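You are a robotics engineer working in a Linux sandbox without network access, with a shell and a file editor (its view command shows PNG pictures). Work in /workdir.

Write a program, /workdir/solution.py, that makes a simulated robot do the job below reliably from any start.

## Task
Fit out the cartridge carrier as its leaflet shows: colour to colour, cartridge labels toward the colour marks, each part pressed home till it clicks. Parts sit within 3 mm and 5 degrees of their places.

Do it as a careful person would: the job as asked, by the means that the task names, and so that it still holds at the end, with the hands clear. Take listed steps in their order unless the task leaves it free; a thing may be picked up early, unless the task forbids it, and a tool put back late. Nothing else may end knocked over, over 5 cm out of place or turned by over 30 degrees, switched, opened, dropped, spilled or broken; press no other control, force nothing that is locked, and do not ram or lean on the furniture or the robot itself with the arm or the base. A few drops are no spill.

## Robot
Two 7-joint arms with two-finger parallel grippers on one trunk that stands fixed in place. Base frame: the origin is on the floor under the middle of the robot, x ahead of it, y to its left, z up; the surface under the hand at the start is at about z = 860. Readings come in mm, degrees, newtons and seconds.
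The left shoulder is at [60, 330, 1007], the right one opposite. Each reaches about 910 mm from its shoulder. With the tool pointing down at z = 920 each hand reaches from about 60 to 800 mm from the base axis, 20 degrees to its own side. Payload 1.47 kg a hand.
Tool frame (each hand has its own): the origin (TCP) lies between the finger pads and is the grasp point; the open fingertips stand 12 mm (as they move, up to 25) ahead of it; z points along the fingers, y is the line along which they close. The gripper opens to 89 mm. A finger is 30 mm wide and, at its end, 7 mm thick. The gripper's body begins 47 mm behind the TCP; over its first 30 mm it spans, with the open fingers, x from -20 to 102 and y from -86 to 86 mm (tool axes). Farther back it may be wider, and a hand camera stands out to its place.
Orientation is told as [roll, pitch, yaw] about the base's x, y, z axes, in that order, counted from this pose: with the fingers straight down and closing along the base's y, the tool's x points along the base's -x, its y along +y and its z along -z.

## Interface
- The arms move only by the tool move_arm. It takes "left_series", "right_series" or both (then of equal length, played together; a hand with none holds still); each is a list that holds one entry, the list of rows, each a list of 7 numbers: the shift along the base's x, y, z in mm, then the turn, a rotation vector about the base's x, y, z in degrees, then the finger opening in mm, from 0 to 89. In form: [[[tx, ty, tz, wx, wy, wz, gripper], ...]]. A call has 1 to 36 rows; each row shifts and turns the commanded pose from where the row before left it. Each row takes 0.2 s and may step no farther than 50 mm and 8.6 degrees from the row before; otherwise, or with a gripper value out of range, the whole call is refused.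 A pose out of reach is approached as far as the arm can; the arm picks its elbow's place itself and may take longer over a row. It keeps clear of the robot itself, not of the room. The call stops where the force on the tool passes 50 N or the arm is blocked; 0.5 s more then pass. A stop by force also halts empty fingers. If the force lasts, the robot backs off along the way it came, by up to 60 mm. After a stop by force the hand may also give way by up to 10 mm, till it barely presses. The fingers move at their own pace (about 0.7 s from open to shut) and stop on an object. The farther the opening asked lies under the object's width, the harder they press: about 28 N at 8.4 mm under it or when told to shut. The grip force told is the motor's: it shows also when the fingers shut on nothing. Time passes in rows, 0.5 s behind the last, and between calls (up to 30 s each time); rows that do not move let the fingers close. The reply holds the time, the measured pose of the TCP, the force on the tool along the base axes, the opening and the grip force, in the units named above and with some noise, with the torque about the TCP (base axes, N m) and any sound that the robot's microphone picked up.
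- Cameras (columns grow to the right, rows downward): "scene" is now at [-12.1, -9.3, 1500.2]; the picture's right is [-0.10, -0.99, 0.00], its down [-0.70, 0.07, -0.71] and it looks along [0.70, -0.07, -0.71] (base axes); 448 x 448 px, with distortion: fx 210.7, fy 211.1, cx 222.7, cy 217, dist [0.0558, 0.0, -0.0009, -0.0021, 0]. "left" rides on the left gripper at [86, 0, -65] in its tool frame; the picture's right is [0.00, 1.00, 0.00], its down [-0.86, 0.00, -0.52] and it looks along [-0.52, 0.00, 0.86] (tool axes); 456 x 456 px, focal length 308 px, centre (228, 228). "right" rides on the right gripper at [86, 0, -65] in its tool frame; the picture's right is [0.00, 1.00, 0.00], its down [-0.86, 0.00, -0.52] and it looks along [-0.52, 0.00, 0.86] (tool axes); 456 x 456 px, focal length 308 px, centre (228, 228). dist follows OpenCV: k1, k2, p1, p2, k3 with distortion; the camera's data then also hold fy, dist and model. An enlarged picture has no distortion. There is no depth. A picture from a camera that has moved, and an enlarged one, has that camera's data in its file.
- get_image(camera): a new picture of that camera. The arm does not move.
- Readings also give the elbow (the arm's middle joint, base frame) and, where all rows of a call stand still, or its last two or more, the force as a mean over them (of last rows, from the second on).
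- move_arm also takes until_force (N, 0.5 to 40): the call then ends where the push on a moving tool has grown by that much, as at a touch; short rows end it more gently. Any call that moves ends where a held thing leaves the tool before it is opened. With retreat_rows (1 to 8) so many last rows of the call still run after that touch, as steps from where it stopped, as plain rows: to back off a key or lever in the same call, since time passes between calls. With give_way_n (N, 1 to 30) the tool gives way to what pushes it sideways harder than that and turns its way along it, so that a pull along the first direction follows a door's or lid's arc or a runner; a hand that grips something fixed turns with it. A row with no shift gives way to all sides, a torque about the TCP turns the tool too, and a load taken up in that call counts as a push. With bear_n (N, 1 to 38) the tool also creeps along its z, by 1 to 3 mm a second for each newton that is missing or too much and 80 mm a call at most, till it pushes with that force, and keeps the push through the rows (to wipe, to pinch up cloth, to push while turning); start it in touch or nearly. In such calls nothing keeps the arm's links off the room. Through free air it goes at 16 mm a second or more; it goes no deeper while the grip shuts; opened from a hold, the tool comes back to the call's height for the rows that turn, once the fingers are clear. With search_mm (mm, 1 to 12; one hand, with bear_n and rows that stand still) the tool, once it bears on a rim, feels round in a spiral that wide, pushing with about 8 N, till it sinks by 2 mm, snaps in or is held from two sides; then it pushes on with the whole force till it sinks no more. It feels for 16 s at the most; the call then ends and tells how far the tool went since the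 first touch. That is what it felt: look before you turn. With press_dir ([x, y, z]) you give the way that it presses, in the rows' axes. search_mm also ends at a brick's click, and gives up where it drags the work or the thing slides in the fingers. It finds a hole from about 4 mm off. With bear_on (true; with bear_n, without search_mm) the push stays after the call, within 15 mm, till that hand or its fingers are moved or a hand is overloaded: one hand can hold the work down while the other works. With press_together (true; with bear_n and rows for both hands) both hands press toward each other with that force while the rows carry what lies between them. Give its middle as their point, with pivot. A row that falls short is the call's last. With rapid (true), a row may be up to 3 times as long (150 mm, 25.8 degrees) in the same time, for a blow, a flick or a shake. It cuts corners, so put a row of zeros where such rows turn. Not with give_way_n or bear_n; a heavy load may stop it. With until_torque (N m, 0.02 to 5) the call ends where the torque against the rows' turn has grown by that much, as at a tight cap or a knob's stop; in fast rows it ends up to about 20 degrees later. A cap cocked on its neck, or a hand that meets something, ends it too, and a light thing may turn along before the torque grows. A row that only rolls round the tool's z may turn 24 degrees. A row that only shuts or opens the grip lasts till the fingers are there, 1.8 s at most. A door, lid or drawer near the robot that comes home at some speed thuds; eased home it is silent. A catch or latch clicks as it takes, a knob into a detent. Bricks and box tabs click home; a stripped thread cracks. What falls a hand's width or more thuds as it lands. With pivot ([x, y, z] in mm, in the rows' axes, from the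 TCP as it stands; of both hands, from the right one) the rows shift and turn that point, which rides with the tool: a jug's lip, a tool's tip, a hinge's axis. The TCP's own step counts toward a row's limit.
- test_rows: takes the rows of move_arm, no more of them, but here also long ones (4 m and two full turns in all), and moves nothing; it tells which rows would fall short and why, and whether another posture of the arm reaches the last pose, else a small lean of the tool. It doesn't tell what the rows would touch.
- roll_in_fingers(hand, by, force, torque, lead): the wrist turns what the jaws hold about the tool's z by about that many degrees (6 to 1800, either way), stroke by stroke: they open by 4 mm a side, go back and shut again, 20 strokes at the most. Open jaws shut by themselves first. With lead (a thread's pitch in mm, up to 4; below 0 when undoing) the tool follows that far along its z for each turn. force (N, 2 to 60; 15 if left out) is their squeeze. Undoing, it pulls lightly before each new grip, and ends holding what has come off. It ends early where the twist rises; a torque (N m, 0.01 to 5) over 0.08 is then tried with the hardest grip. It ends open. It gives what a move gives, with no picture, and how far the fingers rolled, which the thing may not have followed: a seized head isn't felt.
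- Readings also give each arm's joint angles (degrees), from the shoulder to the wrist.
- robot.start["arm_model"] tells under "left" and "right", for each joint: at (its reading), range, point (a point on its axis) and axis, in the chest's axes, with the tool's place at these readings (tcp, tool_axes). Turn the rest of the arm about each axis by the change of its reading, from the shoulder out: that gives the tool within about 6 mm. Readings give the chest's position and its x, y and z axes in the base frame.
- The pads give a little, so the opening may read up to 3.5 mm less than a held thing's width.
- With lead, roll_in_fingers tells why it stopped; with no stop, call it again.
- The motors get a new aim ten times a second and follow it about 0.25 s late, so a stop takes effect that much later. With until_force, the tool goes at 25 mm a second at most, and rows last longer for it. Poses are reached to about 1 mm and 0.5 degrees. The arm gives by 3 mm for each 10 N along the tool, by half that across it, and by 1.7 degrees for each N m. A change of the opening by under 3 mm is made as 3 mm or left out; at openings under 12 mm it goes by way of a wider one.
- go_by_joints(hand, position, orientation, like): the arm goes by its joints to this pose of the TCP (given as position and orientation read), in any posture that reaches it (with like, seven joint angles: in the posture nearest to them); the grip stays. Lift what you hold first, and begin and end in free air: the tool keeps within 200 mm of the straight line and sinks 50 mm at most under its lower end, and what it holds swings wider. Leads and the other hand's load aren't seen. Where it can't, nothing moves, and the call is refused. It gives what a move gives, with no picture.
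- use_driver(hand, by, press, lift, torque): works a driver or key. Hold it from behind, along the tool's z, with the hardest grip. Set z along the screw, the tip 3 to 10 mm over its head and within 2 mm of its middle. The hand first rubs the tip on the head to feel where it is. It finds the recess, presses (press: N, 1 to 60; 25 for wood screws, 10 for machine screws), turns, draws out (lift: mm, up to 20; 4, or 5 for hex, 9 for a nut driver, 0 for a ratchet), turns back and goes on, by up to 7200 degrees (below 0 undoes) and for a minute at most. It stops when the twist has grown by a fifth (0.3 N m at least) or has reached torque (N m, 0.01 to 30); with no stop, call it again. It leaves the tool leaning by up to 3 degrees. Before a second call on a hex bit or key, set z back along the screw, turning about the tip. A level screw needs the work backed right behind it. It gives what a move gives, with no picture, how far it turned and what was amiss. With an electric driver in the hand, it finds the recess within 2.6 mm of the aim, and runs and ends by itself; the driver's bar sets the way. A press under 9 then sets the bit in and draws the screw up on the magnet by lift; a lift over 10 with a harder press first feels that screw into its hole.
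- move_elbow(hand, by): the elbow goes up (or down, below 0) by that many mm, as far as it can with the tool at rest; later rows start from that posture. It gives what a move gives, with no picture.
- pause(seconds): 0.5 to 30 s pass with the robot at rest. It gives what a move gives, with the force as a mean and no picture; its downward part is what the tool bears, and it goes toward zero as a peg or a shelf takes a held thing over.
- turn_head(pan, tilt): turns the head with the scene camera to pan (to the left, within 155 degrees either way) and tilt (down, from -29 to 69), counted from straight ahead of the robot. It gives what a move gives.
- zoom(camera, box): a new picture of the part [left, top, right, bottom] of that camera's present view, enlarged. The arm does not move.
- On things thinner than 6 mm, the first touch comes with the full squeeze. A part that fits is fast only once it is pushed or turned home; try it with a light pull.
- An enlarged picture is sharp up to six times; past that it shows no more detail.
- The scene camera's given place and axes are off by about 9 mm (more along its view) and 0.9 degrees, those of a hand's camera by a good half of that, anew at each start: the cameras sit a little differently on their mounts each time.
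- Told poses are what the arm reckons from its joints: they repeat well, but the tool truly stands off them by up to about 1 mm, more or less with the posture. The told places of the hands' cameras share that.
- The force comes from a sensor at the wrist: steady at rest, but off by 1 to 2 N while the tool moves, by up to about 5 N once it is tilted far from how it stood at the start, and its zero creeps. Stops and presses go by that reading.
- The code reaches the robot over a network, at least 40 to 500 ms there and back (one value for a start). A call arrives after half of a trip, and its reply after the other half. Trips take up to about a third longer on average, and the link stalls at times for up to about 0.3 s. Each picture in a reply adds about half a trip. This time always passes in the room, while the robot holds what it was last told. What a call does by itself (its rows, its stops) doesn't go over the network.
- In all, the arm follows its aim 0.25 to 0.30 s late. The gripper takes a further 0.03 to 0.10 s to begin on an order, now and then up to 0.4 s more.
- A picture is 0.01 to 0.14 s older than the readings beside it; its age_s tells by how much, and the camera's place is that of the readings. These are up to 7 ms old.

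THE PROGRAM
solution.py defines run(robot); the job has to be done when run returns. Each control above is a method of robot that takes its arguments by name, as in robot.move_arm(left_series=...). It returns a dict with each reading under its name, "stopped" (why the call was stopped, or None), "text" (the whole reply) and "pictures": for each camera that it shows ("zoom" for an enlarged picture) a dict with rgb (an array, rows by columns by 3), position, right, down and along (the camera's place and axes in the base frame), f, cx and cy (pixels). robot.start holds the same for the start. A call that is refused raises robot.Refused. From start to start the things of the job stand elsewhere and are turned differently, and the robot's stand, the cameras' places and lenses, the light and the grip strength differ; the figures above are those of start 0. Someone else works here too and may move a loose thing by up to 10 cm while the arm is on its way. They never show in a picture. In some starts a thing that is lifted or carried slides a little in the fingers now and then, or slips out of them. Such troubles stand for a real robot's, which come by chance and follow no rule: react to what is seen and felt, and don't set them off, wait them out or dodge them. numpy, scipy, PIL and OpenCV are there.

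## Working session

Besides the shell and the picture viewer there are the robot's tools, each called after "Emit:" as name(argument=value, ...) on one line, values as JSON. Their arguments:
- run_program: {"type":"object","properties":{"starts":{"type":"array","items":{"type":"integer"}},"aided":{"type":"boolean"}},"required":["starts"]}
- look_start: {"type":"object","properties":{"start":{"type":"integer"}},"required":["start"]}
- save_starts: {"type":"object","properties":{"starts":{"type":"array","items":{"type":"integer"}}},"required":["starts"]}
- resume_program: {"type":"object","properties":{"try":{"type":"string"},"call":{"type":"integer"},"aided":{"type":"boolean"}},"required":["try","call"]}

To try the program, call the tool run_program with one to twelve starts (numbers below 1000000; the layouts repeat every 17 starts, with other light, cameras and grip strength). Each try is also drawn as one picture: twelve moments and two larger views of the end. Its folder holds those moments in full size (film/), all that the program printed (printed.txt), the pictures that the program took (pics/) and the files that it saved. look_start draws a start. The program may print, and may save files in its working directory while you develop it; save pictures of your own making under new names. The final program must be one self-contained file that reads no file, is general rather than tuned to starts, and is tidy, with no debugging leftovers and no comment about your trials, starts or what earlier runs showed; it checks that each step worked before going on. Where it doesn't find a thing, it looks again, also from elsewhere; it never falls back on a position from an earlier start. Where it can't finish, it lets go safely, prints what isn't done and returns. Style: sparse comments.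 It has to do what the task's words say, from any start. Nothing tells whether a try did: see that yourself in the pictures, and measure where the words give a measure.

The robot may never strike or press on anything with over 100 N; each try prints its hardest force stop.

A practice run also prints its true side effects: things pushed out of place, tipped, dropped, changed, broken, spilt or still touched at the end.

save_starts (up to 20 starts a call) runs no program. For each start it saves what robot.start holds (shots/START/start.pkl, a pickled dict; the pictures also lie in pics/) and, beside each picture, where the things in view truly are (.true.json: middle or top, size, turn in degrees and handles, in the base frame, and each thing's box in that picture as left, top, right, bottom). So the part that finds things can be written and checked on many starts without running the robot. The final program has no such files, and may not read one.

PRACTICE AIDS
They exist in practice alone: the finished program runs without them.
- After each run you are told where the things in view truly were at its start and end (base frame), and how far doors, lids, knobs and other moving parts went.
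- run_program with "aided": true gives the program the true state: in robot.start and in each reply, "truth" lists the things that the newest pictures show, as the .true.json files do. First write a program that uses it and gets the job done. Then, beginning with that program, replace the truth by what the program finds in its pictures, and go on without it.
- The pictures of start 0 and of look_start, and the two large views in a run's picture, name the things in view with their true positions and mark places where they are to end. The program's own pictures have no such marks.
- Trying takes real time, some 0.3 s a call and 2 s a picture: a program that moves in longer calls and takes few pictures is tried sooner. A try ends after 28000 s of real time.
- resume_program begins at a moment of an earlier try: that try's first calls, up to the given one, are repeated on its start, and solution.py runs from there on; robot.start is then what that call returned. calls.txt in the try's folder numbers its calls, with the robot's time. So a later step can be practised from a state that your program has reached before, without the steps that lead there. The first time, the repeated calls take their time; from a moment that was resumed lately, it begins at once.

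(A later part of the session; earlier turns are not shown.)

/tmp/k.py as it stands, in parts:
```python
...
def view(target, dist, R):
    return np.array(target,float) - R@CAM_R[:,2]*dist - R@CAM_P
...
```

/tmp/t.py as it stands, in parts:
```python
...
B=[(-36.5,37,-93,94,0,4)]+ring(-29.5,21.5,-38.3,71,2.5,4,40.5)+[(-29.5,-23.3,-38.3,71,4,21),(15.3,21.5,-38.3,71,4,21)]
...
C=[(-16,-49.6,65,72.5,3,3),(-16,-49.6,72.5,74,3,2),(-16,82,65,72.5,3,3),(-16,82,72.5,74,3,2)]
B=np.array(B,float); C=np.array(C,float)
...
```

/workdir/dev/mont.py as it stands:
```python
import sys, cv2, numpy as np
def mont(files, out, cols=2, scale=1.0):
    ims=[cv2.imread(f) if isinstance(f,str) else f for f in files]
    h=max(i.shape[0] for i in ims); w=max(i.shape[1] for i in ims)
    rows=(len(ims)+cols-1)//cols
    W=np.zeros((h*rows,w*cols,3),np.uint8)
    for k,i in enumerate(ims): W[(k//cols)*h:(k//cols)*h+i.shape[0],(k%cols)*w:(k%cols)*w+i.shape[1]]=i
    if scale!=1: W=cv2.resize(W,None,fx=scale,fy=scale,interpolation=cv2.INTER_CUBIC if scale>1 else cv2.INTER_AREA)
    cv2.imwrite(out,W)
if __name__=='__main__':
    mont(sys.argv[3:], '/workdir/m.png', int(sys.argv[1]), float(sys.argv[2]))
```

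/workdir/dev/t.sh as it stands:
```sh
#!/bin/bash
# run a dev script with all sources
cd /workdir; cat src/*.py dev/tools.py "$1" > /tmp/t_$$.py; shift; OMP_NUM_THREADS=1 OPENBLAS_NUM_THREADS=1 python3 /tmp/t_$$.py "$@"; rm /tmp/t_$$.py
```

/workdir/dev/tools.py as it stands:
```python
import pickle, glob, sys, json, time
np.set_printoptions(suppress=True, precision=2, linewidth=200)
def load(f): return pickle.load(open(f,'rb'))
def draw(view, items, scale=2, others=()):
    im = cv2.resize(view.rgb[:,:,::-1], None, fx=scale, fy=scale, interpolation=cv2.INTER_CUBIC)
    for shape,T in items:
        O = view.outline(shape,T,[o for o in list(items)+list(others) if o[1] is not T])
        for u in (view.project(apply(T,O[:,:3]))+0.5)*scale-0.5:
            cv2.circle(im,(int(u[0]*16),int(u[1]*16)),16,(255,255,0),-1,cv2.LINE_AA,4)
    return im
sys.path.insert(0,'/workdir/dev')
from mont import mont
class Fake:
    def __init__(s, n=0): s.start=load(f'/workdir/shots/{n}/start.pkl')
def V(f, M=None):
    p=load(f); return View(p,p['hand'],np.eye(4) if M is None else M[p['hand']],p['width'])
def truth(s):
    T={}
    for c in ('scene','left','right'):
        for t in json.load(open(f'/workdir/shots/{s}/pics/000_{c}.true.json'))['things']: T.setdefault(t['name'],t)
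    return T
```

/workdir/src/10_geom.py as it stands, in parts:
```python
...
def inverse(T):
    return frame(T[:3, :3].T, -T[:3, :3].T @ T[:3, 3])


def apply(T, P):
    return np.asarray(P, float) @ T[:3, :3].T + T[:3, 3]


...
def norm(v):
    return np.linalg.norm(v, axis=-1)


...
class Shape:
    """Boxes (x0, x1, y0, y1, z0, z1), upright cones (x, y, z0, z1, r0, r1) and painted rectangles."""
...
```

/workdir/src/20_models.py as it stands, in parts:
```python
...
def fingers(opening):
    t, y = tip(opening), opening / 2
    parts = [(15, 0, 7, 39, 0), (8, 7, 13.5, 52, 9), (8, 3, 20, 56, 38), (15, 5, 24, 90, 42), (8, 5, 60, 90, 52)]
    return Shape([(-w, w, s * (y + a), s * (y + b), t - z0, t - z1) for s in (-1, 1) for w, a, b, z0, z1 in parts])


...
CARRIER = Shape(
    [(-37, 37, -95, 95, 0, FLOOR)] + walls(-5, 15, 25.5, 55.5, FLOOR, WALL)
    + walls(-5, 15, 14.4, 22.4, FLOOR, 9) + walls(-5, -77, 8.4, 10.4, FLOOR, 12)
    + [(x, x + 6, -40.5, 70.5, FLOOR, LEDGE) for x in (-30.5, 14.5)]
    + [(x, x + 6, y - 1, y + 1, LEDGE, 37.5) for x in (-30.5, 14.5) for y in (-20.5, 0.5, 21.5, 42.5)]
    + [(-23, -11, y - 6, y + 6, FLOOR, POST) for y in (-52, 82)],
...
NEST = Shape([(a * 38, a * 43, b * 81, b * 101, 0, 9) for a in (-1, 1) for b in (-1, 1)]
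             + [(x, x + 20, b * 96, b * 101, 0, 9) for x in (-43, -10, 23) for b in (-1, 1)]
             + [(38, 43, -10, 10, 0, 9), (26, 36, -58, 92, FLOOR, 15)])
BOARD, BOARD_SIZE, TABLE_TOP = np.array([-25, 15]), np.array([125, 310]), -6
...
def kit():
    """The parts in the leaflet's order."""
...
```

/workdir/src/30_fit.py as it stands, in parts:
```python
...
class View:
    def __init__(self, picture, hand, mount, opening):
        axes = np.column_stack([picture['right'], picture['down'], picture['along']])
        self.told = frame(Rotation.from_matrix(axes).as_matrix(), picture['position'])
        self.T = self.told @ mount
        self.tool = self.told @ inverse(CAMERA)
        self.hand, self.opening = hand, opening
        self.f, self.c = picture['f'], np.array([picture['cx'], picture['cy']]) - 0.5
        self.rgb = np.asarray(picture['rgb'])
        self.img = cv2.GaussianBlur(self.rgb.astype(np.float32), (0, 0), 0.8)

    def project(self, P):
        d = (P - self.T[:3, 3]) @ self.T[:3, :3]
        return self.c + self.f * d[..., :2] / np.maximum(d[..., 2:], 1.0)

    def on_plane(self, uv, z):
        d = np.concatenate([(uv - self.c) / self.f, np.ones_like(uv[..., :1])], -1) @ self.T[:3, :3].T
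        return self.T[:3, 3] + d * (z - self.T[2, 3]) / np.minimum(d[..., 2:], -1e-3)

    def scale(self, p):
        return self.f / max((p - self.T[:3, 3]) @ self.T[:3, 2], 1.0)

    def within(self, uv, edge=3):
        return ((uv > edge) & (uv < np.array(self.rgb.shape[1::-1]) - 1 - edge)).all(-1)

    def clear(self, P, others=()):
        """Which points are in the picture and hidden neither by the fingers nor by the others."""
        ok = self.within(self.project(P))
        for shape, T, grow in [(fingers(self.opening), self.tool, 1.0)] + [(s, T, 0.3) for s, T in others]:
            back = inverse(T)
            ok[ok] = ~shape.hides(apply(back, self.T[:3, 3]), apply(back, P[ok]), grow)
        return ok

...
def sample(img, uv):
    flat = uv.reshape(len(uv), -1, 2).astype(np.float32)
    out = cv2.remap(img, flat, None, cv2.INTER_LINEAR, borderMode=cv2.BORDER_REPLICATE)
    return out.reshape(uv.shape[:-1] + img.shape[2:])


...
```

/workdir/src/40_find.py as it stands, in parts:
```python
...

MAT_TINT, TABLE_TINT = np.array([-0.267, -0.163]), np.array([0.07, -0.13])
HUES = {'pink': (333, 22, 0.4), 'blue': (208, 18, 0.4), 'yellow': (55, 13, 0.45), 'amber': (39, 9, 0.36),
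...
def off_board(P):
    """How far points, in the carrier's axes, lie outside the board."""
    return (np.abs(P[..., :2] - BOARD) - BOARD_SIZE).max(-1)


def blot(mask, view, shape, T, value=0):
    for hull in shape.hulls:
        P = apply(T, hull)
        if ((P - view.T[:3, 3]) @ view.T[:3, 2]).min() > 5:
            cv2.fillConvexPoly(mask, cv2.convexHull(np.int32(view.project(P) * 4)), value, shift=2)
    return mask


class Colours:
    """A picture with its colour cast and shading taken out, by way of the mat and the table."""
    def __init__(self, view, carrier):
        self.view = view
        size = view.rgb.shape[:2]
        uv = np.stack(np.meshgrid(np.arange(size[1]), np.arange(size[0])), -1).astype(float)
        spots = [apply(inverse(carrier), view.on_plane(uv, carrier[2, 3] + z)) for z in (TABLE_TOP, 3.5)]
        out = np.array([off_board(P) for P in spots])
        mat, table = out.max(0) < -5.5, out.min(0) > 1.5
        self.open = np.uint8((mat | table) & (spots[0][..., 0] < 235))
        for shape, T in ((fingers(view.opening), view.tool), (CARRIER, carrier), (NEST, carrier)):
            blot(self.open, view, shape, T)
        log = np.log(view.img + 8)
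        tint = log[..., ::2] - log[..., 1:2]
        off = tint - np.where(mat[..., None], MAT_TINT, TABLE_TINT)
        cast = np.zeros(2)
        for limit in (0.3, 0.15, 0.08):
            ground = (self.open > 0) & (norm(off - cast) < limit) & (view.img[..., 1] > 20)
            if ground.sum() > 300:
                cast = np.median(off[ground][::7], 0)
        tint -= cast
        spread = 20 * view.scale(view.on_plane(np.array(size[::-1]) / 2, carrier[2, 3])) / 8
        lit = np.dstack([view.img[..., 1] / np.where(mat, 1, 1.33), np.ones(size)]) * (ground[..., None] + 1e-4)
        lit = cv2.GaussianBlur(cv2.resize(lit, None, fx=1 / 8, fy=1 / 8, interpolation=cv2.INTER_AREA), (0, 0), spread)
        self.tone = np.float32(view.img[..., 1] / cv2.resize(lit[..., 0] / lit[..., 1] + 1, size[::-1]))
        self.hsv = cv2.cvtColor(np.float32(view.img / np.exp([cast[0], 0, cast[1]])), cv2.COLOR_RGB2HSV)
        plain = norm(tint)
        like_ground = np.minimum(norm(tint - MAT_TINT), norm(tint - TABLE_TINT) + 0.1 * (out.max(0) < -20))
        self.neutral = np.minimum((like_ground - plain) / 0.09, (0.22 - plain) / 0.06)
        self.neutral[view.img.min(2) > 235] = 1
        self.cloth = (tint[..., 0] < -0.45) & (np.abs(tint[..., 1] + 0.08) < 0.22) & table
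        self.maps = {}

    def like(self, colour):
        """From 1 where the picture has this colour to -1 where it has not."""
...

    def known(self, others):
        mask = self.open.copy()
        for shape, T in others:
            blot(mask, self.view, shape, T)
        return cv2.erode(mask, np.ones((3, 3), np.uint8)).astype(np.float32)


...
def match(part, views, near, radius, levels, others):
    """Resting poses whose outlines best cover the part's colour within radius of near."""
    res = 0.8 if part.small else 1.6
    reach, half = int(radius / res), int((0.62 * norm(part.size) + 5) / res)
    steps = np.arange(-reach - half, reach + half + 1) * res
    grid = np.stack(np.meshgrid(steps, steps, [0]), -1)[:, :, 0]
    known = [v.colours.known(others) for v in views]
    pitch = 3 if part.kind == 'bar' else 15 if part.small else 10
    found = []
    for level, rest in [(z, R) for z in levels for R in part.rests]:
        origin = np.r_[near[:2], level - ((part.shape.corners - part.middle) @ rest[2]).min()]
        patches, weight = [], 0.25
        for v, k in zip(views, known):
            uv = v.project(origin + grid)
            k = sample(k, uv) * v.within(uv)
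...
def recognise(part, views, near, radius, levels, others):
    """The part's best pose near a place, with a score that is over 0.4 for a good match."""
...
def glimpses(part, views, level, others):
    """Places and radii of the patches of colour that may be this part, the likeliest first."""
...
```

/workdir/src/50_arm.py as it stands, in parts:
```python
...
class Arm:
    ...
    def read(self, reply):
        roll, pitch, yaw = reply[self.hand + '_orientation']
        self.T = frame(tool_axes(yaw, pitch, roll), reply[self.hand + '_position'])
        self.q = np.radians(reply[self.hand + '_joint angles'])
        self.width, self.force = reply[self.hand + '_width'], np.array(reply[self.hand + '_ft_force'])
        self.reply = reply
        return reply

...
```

View /workdir/m.png

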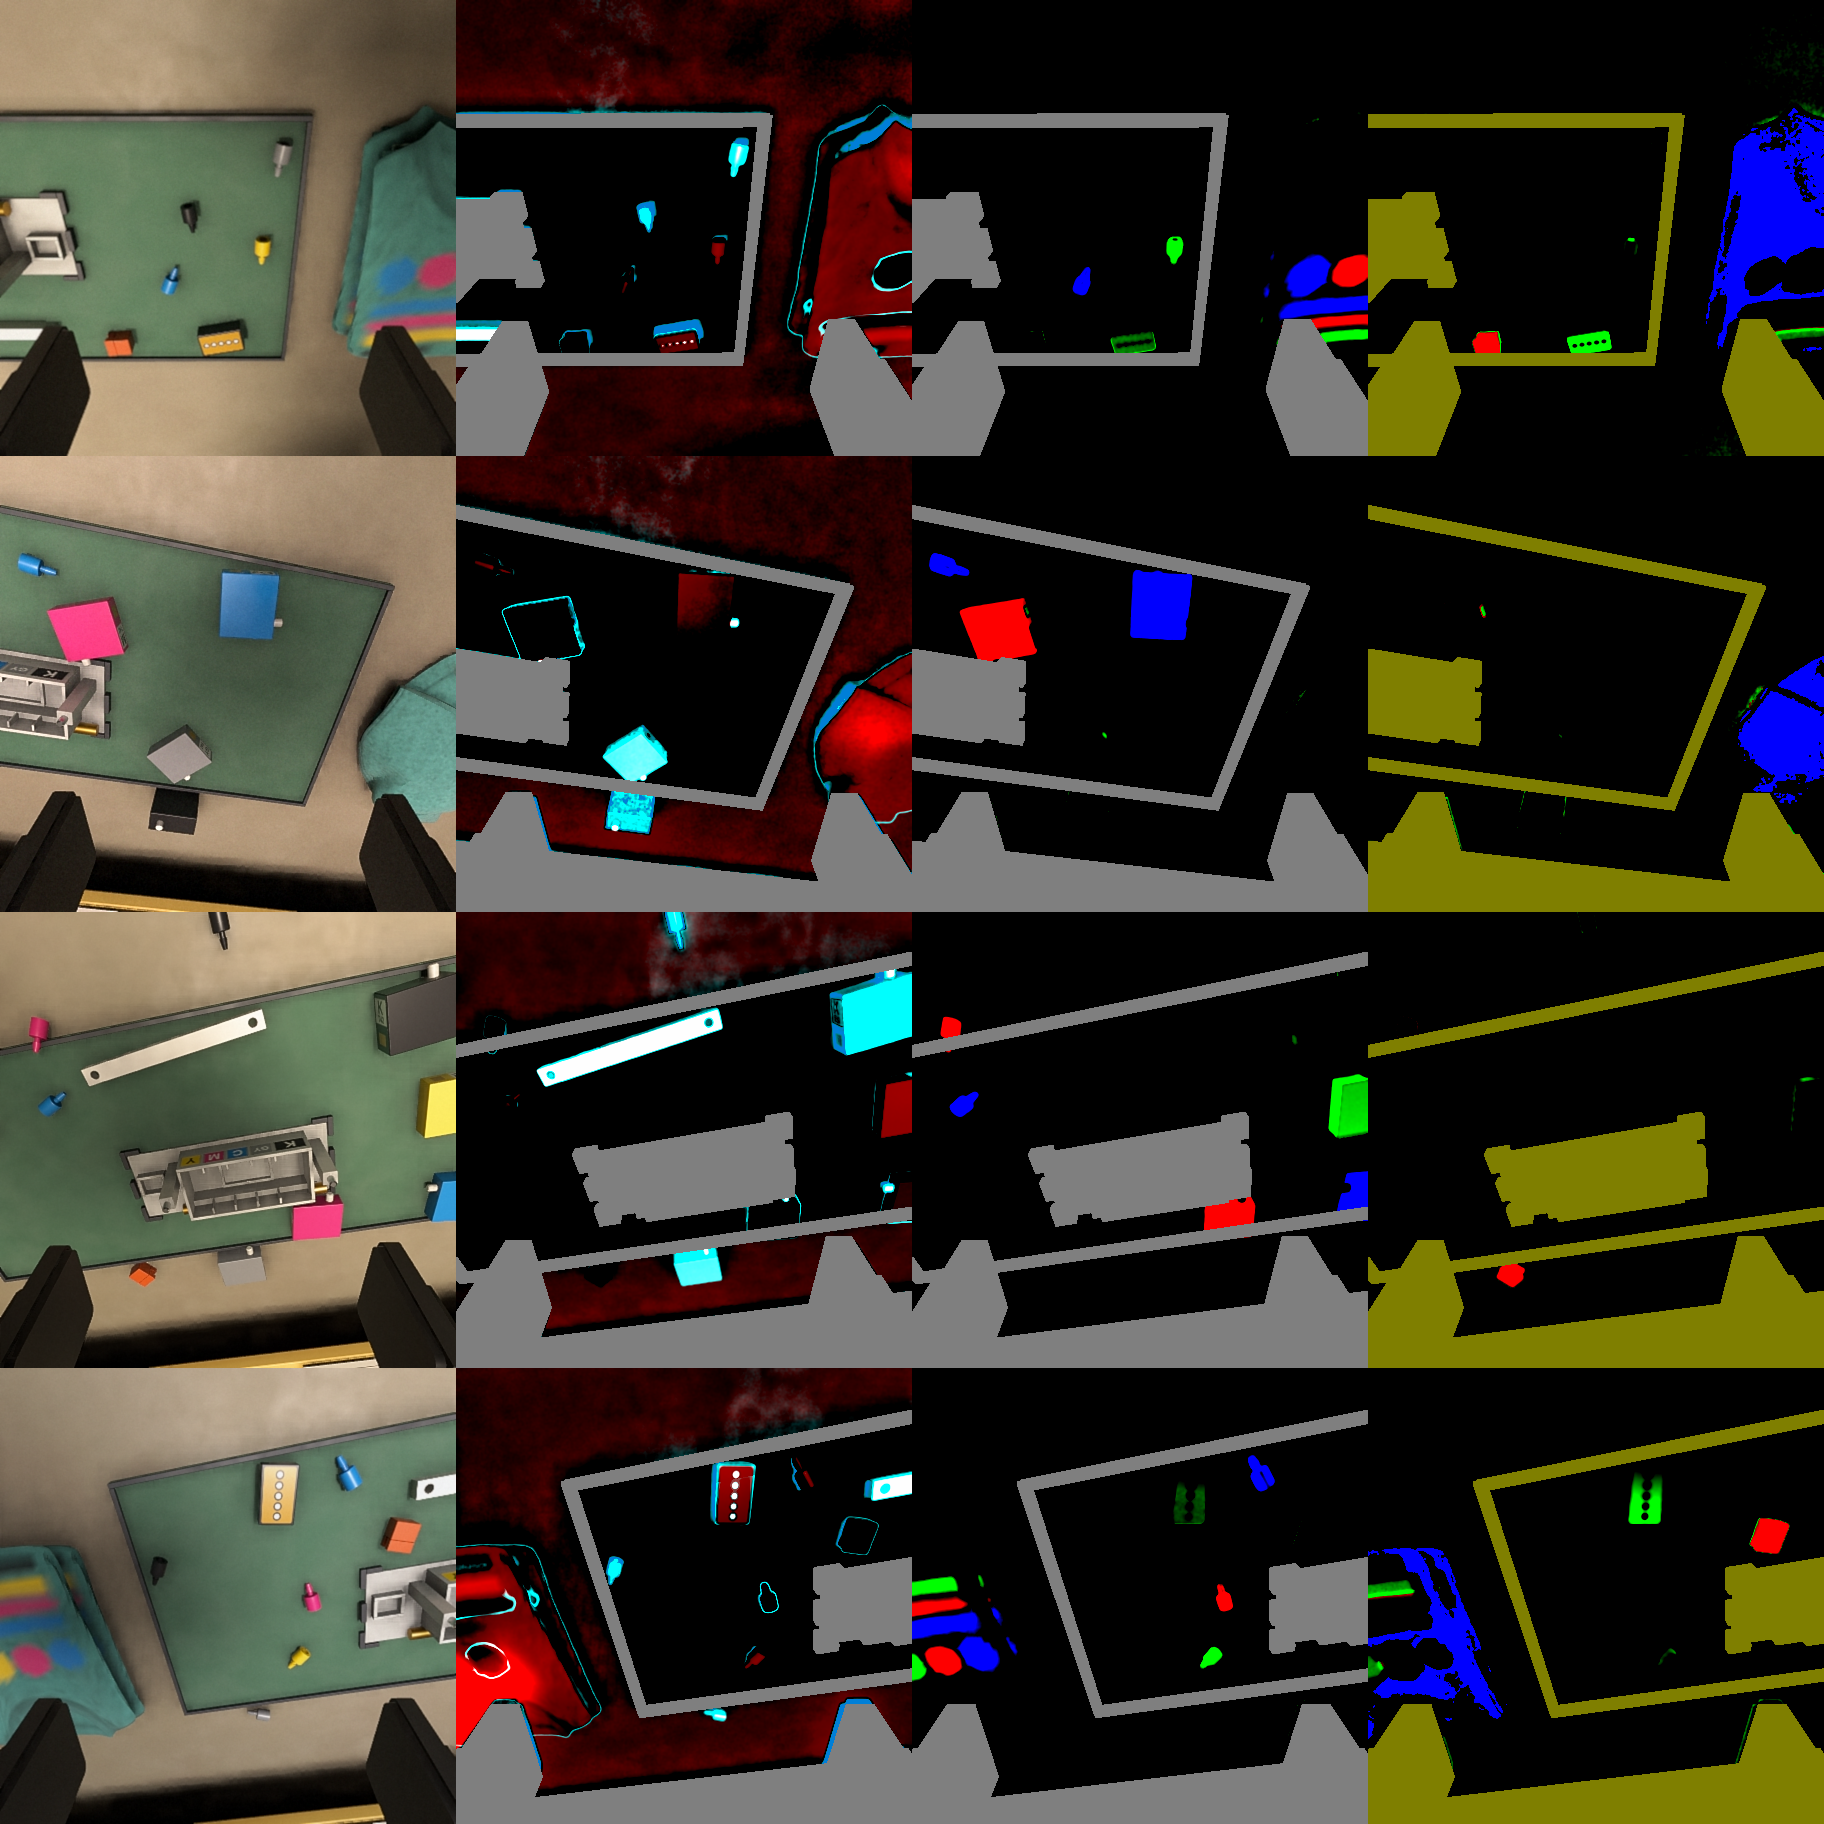

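```bash
cd /workdir && python3 - <<'E'
s=open('src/40_find.py').read()
old=s[s.index("        size = view.rgb.shape[:2]\n"):s.index("        log = np.log(view.img + 8)")]
new='''        size = view.rgb.shape[:2]
        uv = np.stack(np.meshgrid(np.arange(0, size[1], 2), np.arange(0, size[0], 2)), -1) + 0.5
        spots = [apply(inverse(carrier), view.on_plane(uv, carrier[2, 3] + z)) for z in (TABLE_TOP, 3.5)]
        low, high = (cv2.resize(np.float32(off_board(P)), size[::-1]) for P in spots)
        mat, table = np.maximum(low, high) < -5, np.minimum(low, high) > 1.5
        self.rim = ~(mat | table)
        self.open = cv2.resize(np.uint8(spots[0][..., 0] < 235), size[::-1])
        for shape, T in ((fingers(view.opening), view.tool), (CARRIER, carrier), (NEST, carrier)):
            blot(self.open, view, shape, T)
'''
s=s.replace(old,new)
s=s.replace("off = tint - np.where(mat[..., None], MAT_TINT, TABLE_TINT)\n        cast = np.zeros(2)","off = tint - np.where(mat[..., None], MAT_TINT, TABLE_TINT)\n        cast = np.zeros(2, np.float32)")
s=s.replace("MAT_TINT, TABLE_TINT = np.array([-0.267, -0.163]), np.array([0.07, -0.13])","MAT_TINT, TABLE_TINT = np.float32([-0.267, -0.163]), np.float32([0.07, -0.13])")
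s=s.replace("ground = (self.open > 0) & (norm(off - cast) < limit)","ground = (self.open > 0) & ~self.rim & (apart(off, cast) < limit)")
s=s.replace("plain = norm(tint)","plain = apart(tint, (0, 0))")
s=s.replace("np.minimum(norm(tint - MAT_TINT), norm(tint - TABLE_TINT) + 0.1 * (out.max(0) < -20))","np.minimum(apart(tint, MAT_TINT), apart(tint, TABLE_TINT) + 0.1 * (high < -20))")
s=s.replace("self.cloth = (tint[..., 0] < -0.45) & (np.abs(tint[..., 1] + 0.08) < 0.22) & table","self.cloth = (tint[..., 0] < -0.25) & (np.abs(tint[..., 1] + 0.08) < 0.22) & (np.minimum(low, high) > 8)")
s=s.replace('''    def known(self, others):
        mask = self.open.copy()
''','''    def known(self, colour, others):
        """Where the picture can tell whether there is a loose thing of this colour."""
        mask = self.open * (~self.rim if colour in ('black', 'grey') else True)
''')
s=s.replace("colours.known(others)","colours.known(part.colour, others)")
s=s.replace('''def blot(''','''def apart(tints, tint):
    return np.hypot(tints[..., 0] - tint[0], tints[..., 1] - tint[1])


def blot(''')
open('src/40_find.py','w').write(s)
s=open('src/30_fit.py').read()
s=s.replace("        self.img = cv2.GaussianBlur(self.rgb.astype(np.float32), (0, 0), 0.8)\n","        self.img = cv2.GaussianBlur(self.rgb.astype(np.float32), (0, 0), 0.8)\n        self.colours = None\n")
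open('src/30_fit.py','w').write(s)
E
cat > src/45_bench.py <<'E'


class Bench:
    """What is known to lie where."""

    def __init__(self, carrier):
        self.carrier = carrier
        self.table = carrier[2, 3] + TABLE_TOP
        self.parts = kit()
        self.cloths = []

    def level(self, P):
        return self.table - TABLE_TOP * (off_board(apply(inverse(self.carrier), P)) < 0)

    def levels(self, p, radius):
        out = off_board(apply(inverse(self.carrier), p))
        return [self.table - TABLE_TOP] * int(out < radius) + [self.table] * int(out > -radius)

    def pose(self, part):
        return self.carrier @ part.seat if part.seated else part.T

    def others(self, *but):
        placed = [(p.shape, self.pose(p)) for p in self.parts if p not in but and self.pose(p) is not None]
        return placed + [(cloth, self.carrier) for cloth in self.cloths]

    def study(self, view):
        view.colours = Colours(view, self.carrier)
        return view

    def find_cloths(self, views):
        xs, ys = np.arange(-360, 220, 5), np.arange(-620, 620, 5)
        grid = apply(self.carrier, np.stack(np.meshgrid(xs, ys, [4], indexing='ij'), -1)[:, :, 0])
        seen = teal = 0
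        for v in views:
            uv = v.project(grid)
            k = sample(v.colours.open, uv) * v.within(uv)
            seen, teal = seen + k, teal + k * sample(np.uint8(v.colours.cloth), uv)
        count, labels, stats, _ = cv2.connectedComponentsWithStats(np.uint8(teal > 0.4 * seen))
        self.cloths = []
        for i in [i for i in range(1, count) if stats[i, 4] > 80]:
            hull = cv2.fillConvexPoly(np.zeros(labels.shape, np.uint8), cv2.convexHull(cv2.findNonZero(np.uint8(labels == i))), 1)
            boxes = []
            for top, inset in ((20, 1), (55, 11)):
                inner = cv2.erode(hull, np.ones((inset, inset), np.uint8))
                for j in range(0, len(xs), 4):
                    y = ys[inner[j:j + 4].any(0)]
                    if len(y):
                        boxes.append((xs[j] - 5, xs[j] + 20, y[0] - 6, y[-1] + 6, TABLE_TOP, top))
            self.cloths.append(Shape(boxes))

    def search(self, part, views):
        """Looks for the part all over these pictures."""
        others, best = self.others(part), (0.25, None)
        for p, radius in glimpses(part, views, self.table + 3, others):
            rank = [v.scale(p) * v.clear(p[None] + 5 * Z, [(CARRIER, self.carrier)])[0] for v in views]
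            use = [views[i] for i in np.argsort(rank)[::-1][:3] if rank[i] > 0]
            if use:
                best = max(best, recognise(part, use, p, radius, self.levels(p, 12), others), key=lambda t: t[0])
        part.T = best[1]
        return best[0]

    def take_stock(self, views):
        loose = [p for p in self.parts if not p.seated]
        for part in loose:
            part.T = None
        for part in sorted(loose, key=lambda p: (p.kind == 'connector', p.colour in ('black', 'grey'), -p.size[0] * p.size[1])):
            part.score = self.search(part, views)
E
cat >> dev/tools.py <<'E'
def tname(p): return {'head':'print head','sensor':'strip sensor','bar':'clamp bar'}.get(p.kind) or (p.colour+(' tube connector' if p.kind=='connector' else ' cartridge'))
E
cat > /tmp/a.py <<'E'
cal=load('dev/cal007.pkl')
ims=[]
for s in map(int,sys.argv[1:]):
    M,Tc=cal[s]; t=time.time(); B=Bench(Tc); tr=truth(s)
    views=[B.study(V(f'runs/007_start{s}/{h}{k}.pkl',M)) for h in 'lr' for k in '0123']
    t1=time.time()
    B.find_cloths(views); B.take_stock(views); print(s,t1-t,time.time()-t1,len(B.cloths))
    for p in B.parts:
        if p.T is None: print('  ',p.name,'NONE'); continue
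        c=apply(p.T,Z*p.size[2]/2); t=tr[tname(p)]
        print('  %-18s %.2f'%(p.name,p.score),c-t['centre'],'tilt %.0f %d'%(np.degrees(np.arccos(p.T[2,2])),t['tilt']),'dir %.0f %.0f'%(np.degrees(np.arctan2(p.T[1,2],p.T[0,2])),t['yaw']))
    for i in (0,3,4,7): ims.append(draw(views[i],B.others(),1))
mont(ims,'m%s.png'%sys.argv[1],4)
E
(dev/t.sh /tmp/a.py 0 2 4 > /tmp/o1 2>&1 &  dev/t.sh /tmp/a.py 5 8 13 > /tmp/o2 2>&1; wait); cat /tmp/o1 /tmp/o2
```

```text
0 1.7895934581756592 38.81682014465332 2
  amber head         0.79 [ 1.89  1.14 -0.84] tilt 1 0 dir 173 102
  orange sensor      0.69 [1.27 1.32 0.58] tilt 92 90 dir 94 -176
  black cartridge    0.53 [ 2.56  0.44 -0.35] tilt 92 90 dir -3 -177
  grey cartridge     0.86 [1.28 0.86 1.9 ] tilt 89 90 dir -120 75
   blue cartridge NONE
  pink cartridge     0.77 [1.48 0.34 2.37] tilt 90 90 dir 175 10
  yellow cartridge   0.95 [ 0.18  0.44 -0.06] tilt 89 90 dir -173 22
  black connector    0.59 [2.08 0.7  0.07] tilt 91 94 dir -173 -173
  grey connector     0.61 [ 1.89 -0.07  0.42] tilt 97 94 dir 167 172
  blue connector     0.71 [ 2.28  0.8  -0.27] tilt 93 94 dir -19 -21
  pink connector     0.42 [0.51 2.02 0.24] tilt 90 94 dir 135 -129
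  yellow connector   0.90 [0.97 0.76 0.29] tilt 89 94 dir 179 -180
   white bar NONE
2 1.258159875869751 34.48266673088074 2
  amber head         0.66 [ 0.4   0.32 -1.39] tilt 4 0 dir -22 153
  orange sensor      0.78 [ 0.16  1.43 -0.96] tilt 89 90 dir 65 156
  black cartridge    0.68 [ 1.35  0.89 -0.29] tilt 90 90 dir 97 -67
  grey cartridge     0.87 [ 0.48 -1.5  -3.72] tilt 90 90 dir 12 -154
  blue cartridge     1.03 [ 0.26 -0.92 -3.23] tilt 90 90 dir -106 80
  pink cartridge     0.79 [ 0.62  0.06 -2.83] tilt 0 0 dir -165 -95
   yellow cartridge NONE
  black connector    0.57 [ 1.13  0.53 -0.02] tilt 99 94 dir -16 -19
  grey connector     0.81 [ 1.07  0.46 -1.7 ] tilt 91 94 dir 16 15
  blue connector     0.74 [ 1.07 -0.1  -2.73] tilt 61 63 dir -15 -161
  pink connector     0.54 [ 0.53 -0.5  -1.18] tilt 90 94 dir -106 -108
  yellow connector   0.61 [0.21 0.75 0.86] tilt 104 94 dir -76 -79
  white bar          0.74 [-0.54 -0.28  6.36] tilt 81 0 dir -0 -90
4 1.6260731220245361 32.780245304107666 2
  amber head         0.35 [ 1.03 -0.59 -4.99] tilt 4 0 dir -70 169
  orange sensor      0.78 [ 1.32 -0.93 -4.89] tilt 87 90 dir -19 72
  black cartridge    0.73 [ 0.63 -0.41 -5.62] tilt 90 90 dir -95 94
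  grey cartridge     0.89 [ 0.42 -0.44 -5.23] tilt 89 90 dir -173 23
  blue cartridge     1.08 [ 0.6   0.32 -5.33] tilt 89 90 dir 61 -108
  pink cartridge     0.76 [ 1.81  1.07 -1.3 ] tilt 83 83 dir -180 0
  yellow cartridge   0.41 [ 1.49  0.41 -5.64] tilt 91 90 dir 163 -1
  black connector    0.67 [ 0.98 -1.24 -4.31] tilt 90 94 dir -30 -30
  grey connector     0.54 [ 1.42  0.04 -5.58] tilt 94 94 dir -107 -45
  blue connector     0.75 [ 0.39 -1.4  -4.52] tilt 93 94 dir -154 -154
  pink connector     0.75 [ 1.2  -0.37 -4.03] tilt 90 94 dir -172 -171
  yellow connector   0.84 [ 1.05 -0.31 -3.97] tilt 91 94 dir -43 -44
  white bar          0.78 [ 0.63 -1.97  1.97] tilt 84 0 dir -0 -90
5 1.6919817924499512 38.1432728767395 2
  amber head         0.35 [ 0.81  1.32 -4.62] tilt 2 0 dir 76 49
  orange sensor      0.72 [ 0.91  0.58 -3.74] tilt 90 90 dir 84 173
  black cartridge    0.67 [-3.96 -0.54 -3.23] tilt 2 0 dir 5 179
  grey cartridge     0.76 [ 0.51 -0.4  -2.59] tilt 89 90 dir 46 -116
  blue cartridge     1.06 [-1.3   0.66 -4.67] tilt 90 90 dir 97 -64
  pink cartridge     0.74 [ 0.52  1.68 -2.79] tilt 88 89 dir 19 -161
  yellow cartridge   0.82 [ 0.66  0.79 -4.82] tilt 87 90 dir -33 161
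  black connector    0.49 [ 0.74  1.96 -4.66] tilt 97 94 dir -78 -79
  grey connector     0.74 [ 0.19  1.66 -4.22] tilt 91 94 dir 146 147
  blue connector     0.59 [-0.9   1.45 -2.83] tilt 96 94 dir 79 80
  pink connector     0.66 [ 0.86  1.4  -2.89] tilt 90 94 dir -28 -27
  yellow connector   0.66 [ 0.16  1.93 -2.4 ] tilt 95 94 dir 25 23
  white bar          0.62 [-0.13  4.9   6.94] tilt 2 0 dir -6 96
8 1.1338074207305908 28.40308952331543 2
  amber head         0.77 [ 0.11  0.42 -0.77] tilt 1 0 dir -114 56
  orange sensor      0.79 [-0.21 -0.53 -0.88] tilt 88 90 dir 35 125
  black cartridge    0.81 [ 0.59  1.22 -0.71] tilt 90 90 dir -174 14
  grey cartridge     0.90 [-0.17 -0.74 -3.54] tilt 89 83 dir -179 1
  blue cartridge     0.42 [-0.2   1.5  -1.07] tilt 90 90 dir -96 95
   pink cartridge NONE
  yellow cartridge   0.77 [-0.3   1.49 -0.  ] tilt 90 90 dir 91 -71
  black connector    0.47 [ 0.12  1.43 -0.98] tilt 92 94 dir 2 69
  grey connector     0.67 [-0.22 -0.03 -0.37] tilt 91 94 dir 163 165
  blue connector     0.81 [-0.73  0.36  0.97] tilt 91 94 dir 119 117
  pink connector     0.74 [0.1  1.15 0.15] tilt 61 64 dir -25 -180
  yellow connector   0.82 [-0.54  0.52  0.3 ] tilt 91 94 dir 29 28
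  white bar          0.64 [0.39 1.27 0.31] tilt 91 0 dir 7 -83
13 1.3783237934112549 41.88445425033569 2
  amber head         0.72 [0.25 0.4  0.46] tilt 1 0 dir 154 -23
  orange sensor      0.83 [ 0.12 -0.73  1.32] tilt 91 90 dir 50 140
  black cartridge    0.75 [ 0.26 -0.28 -0.43] tilt 0 0 dir 85 -26
  grey cartridge     0.99 [-0.44  0.34  0.83] tilt 90 90 dir 72 -89
  blue cartridge     0.91 [0.75 0.23 0.08] tilt 90 90 dir -136 55
  pink cartridge     1.02 [0.56 0.35 0.72] tilt 90 90 dir 89 -72
   yellow cartridge NONE
  black connector    0.39 [-0.85 -0.73 -0.21] tilt 99 94 dir 85 151
  grey connector     0.67 [ 0.09 -0.48  0.89] tilt 90 94 dir -52 -53
  blue connector     0.53 [-0.86  0.18  0.09] tilt 92 94 dir -147 -80
  pink connector     0.67 [-0.31  0.67  0.9 ] tilt 92 94 dir -164 -164
  yellow connector   0.75 [-0.14  0.57  0.91] tilt 91 94 dir -117 179
  white bar          0.80 [0.79 0.63 2.04] tilt 84 0 dir -0 -90
```

```bash
cd /workdir && cat > /tmp/a.py <<'E'
cal=load('dev/cal007.pkl')
ims=[]
for s,name in ((0,'blue cartridge'),(0,'white bar'),(2,'yellow cartridge'),(8,'pink cartridge'),(13,'yellow cartridge')):
    M,Tc=cal[s]; t=time.time(); B=Bench(Tc); tr=truth(s)
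    views=[B.study(V(f'runs/007_start{s}/{h}{k}.pkl',M)) for h in 'lr' for k in '0123']
    B.find_cloths(views)
    part=[p for p in B.parts if p.name==name][0]
    print(s,name,tr[tname(part)]['centre'])
    others=B.others(part)
    for p,r in glimpses(part,views,863,others)[:3]:
        rank = [v.scale(p) * v.clear(p[None] + 5 * Z, [(CARRIER, Tc)])[0] for v in views]
        use = [views[i] for i in np.argsort(rank)[::-1][:3] if rank[i] > 0]
        print('  ',p,r,np.array(rank),[(round(a,2)) for a,T in match(part,use,p,r,B.levels(p,12),others)[:3]], recognise(part,use,p,r,B.levels(p,12),others)[0])
E
dev/t.sh /tmp/a.py
```

```text
0 blue cartridge [694.0, -64.0, 892.0]
   [715.35 -62.14 872.  ] 27.664074166994144 [0.89 0.85 1.7  0.   0.88 0.84 1.69 0.  ] [0.04, 0.01, -0.02] -1.0
   [696.5  -77.91 872.  ] 27.8202353678132 [0.   0.87 1.62 0.   0.9  0.86 1.62 0.  ] [0.07, 0.03, -0.04] -1.0
   [688.98 -42.79 872.  ] 30.80484002311945 [0.92 0.87 1.67 0.   0.   0.88 1.59 0.  ] [0.08, 0.02, -0.04] -1.0
0 white bar [518.0, -100.0, 872.0]
   [ 521.5  -101.16  869.  ] 70.0 [0.   1.12 1.21 0.   1.15 1.08 1.13 0.  ] [0.08, 0.07, 0.06] -1.0
   [529.62 175.61 869.  ] 70.0 [1.09 0.   0.   1.17 0.   0.   0.   0.  ] [-0.02, -0.02, -0.02] -1.0
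   [690.59 -63.89 869.  ] 70.0 [0.92 0.87 1.61 0.   0.91 0.86 1.58 0.  ] [0.0, 0.0, 0.0] -1.0
2 yellow cartridge [653.0, 33.0, 892.0]
   [668.08  27.88 872.  ] 33.382213392462404 [0.93 0.88 1.83 1.4  0.   0.91 1.37 0.  ] [-0.09, -0.09, -0.11] -1.0
   [652.1   48.59 872.  ] 34.00506177149695 [0.94 0.9  1.79 1.35 0.   0.93 1.33 0.  ] [-0.1, -0.13, -0.13] -1.0
8 pink cartridge [634.0, 14.0, 875.0]
   [643.06  11.36 872.  ] 29.46464806452326 [0.98 0.93 1.79 1.38 0.   0.94 1.31 0.  ] [-0.08, -0.08, -0.09] -1.0
13 yellow cartridge [579.0, 144.0, 875.0]
   [586.17 142.86 872.  ] 33.82961273859991 [0.98 0.93 0.   1.15 0.   0.   0.   0.  ] [0.08, 0.06, -0.0] -1.0
```

View /workdir/m0.png

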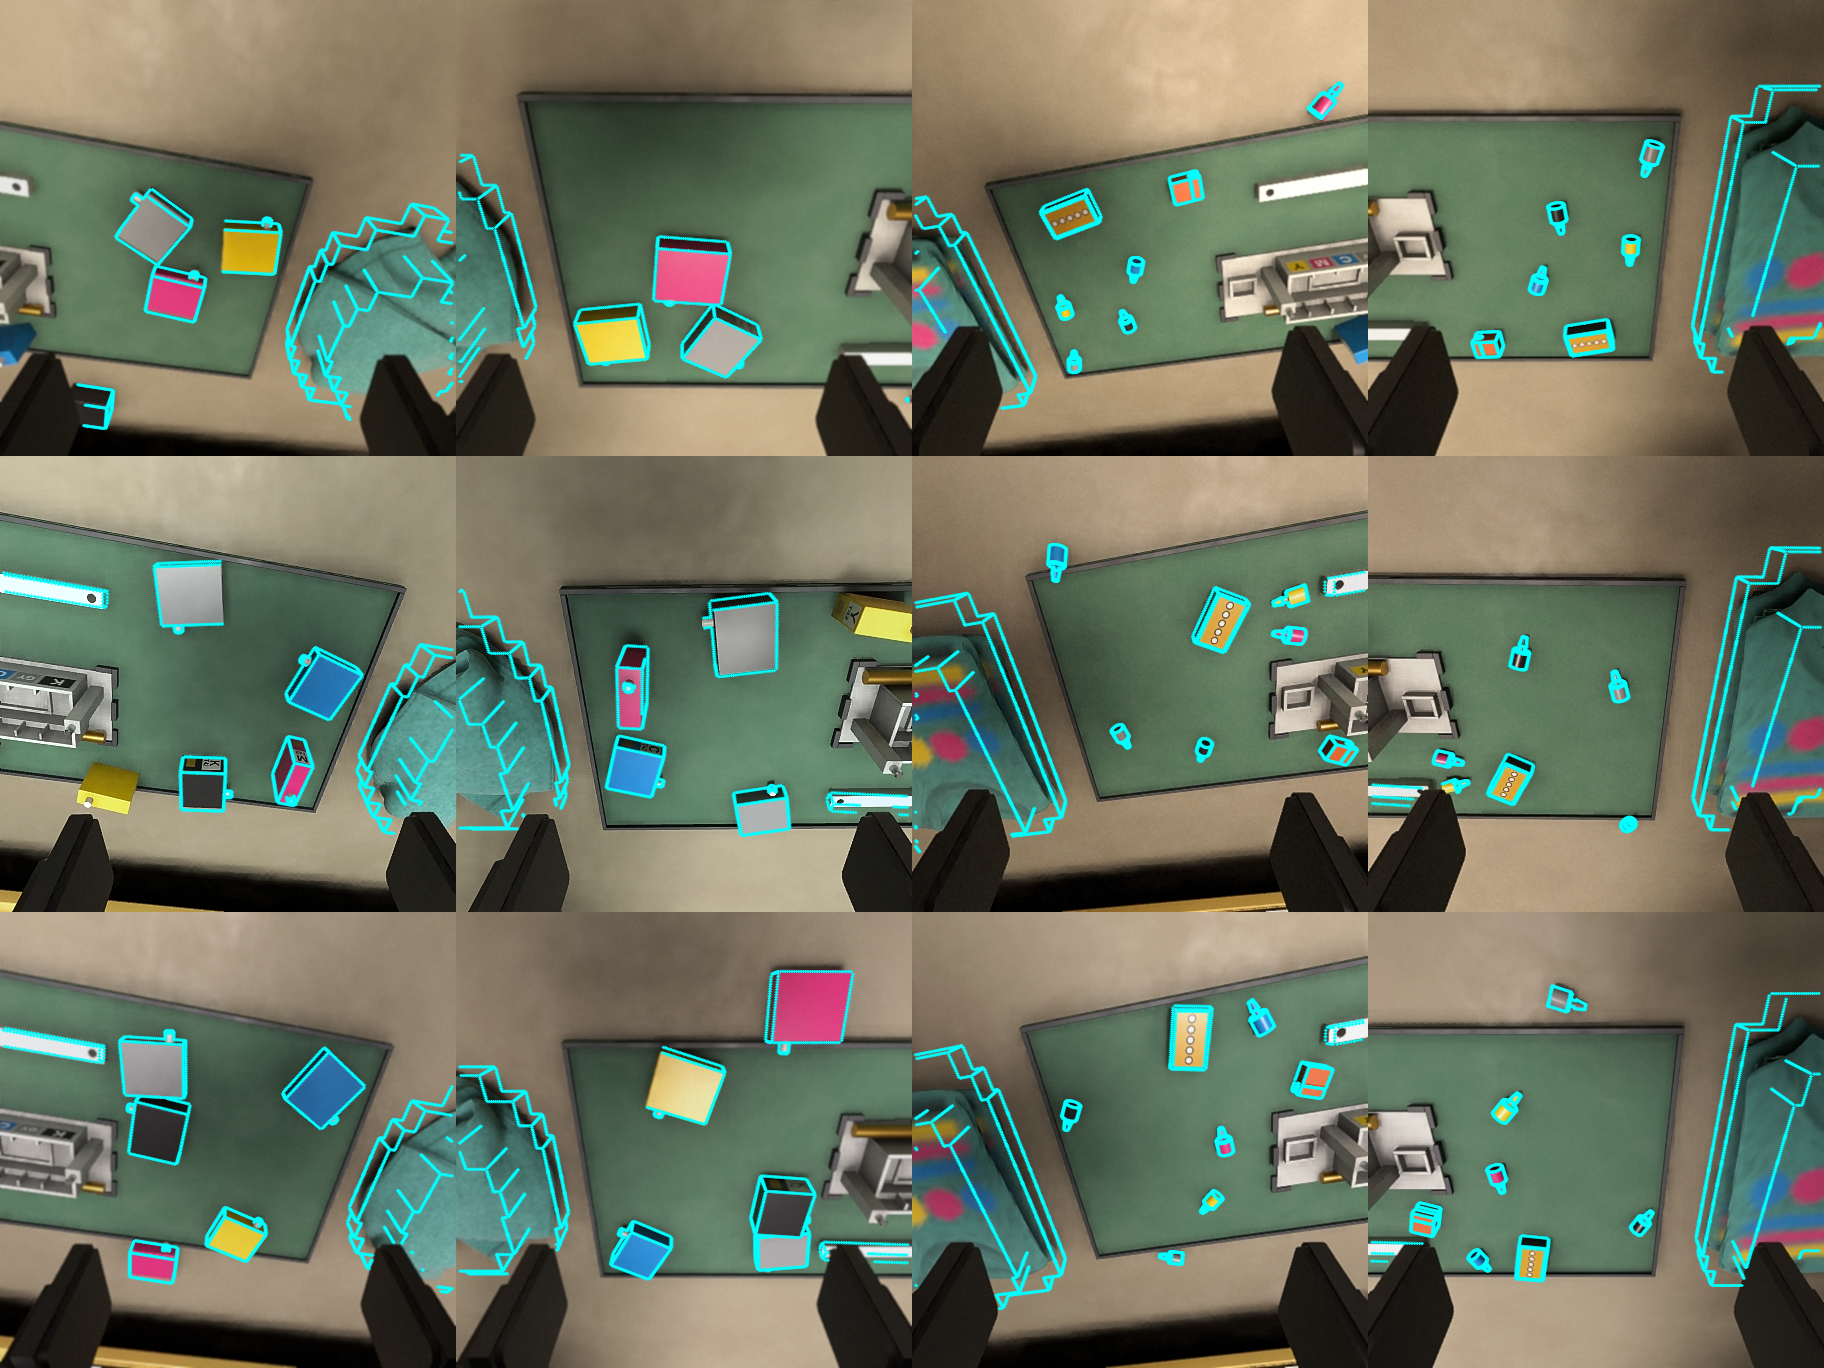

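```bash
cd /workdir && cat > /tmp/a.py <<'E'
cal=load('dev/cal007.pkl')
ims=[]
for s,n,c in ((0,'l2','blue'),(0,'r2','white'),(2,'l2','yellow'),(8,'l2','pink'),(13,'l3','yellow'),(0,'r1','white')):
    M,Tc=cal[s]; v=V(f'runs/007_start{s}/{n}.pkl',M); C=Colours(v,Tc)
    k=C.known(c,[])
    ims+=[v.rgb[:,:,::-1],np.uint8(np.dstack([(C.like(c)*k+1)*127]*3))]
mont(ims,'m.png',4,0.8)
E
dev/t.sh /tmp/a.py
```

```text
(no output)
```

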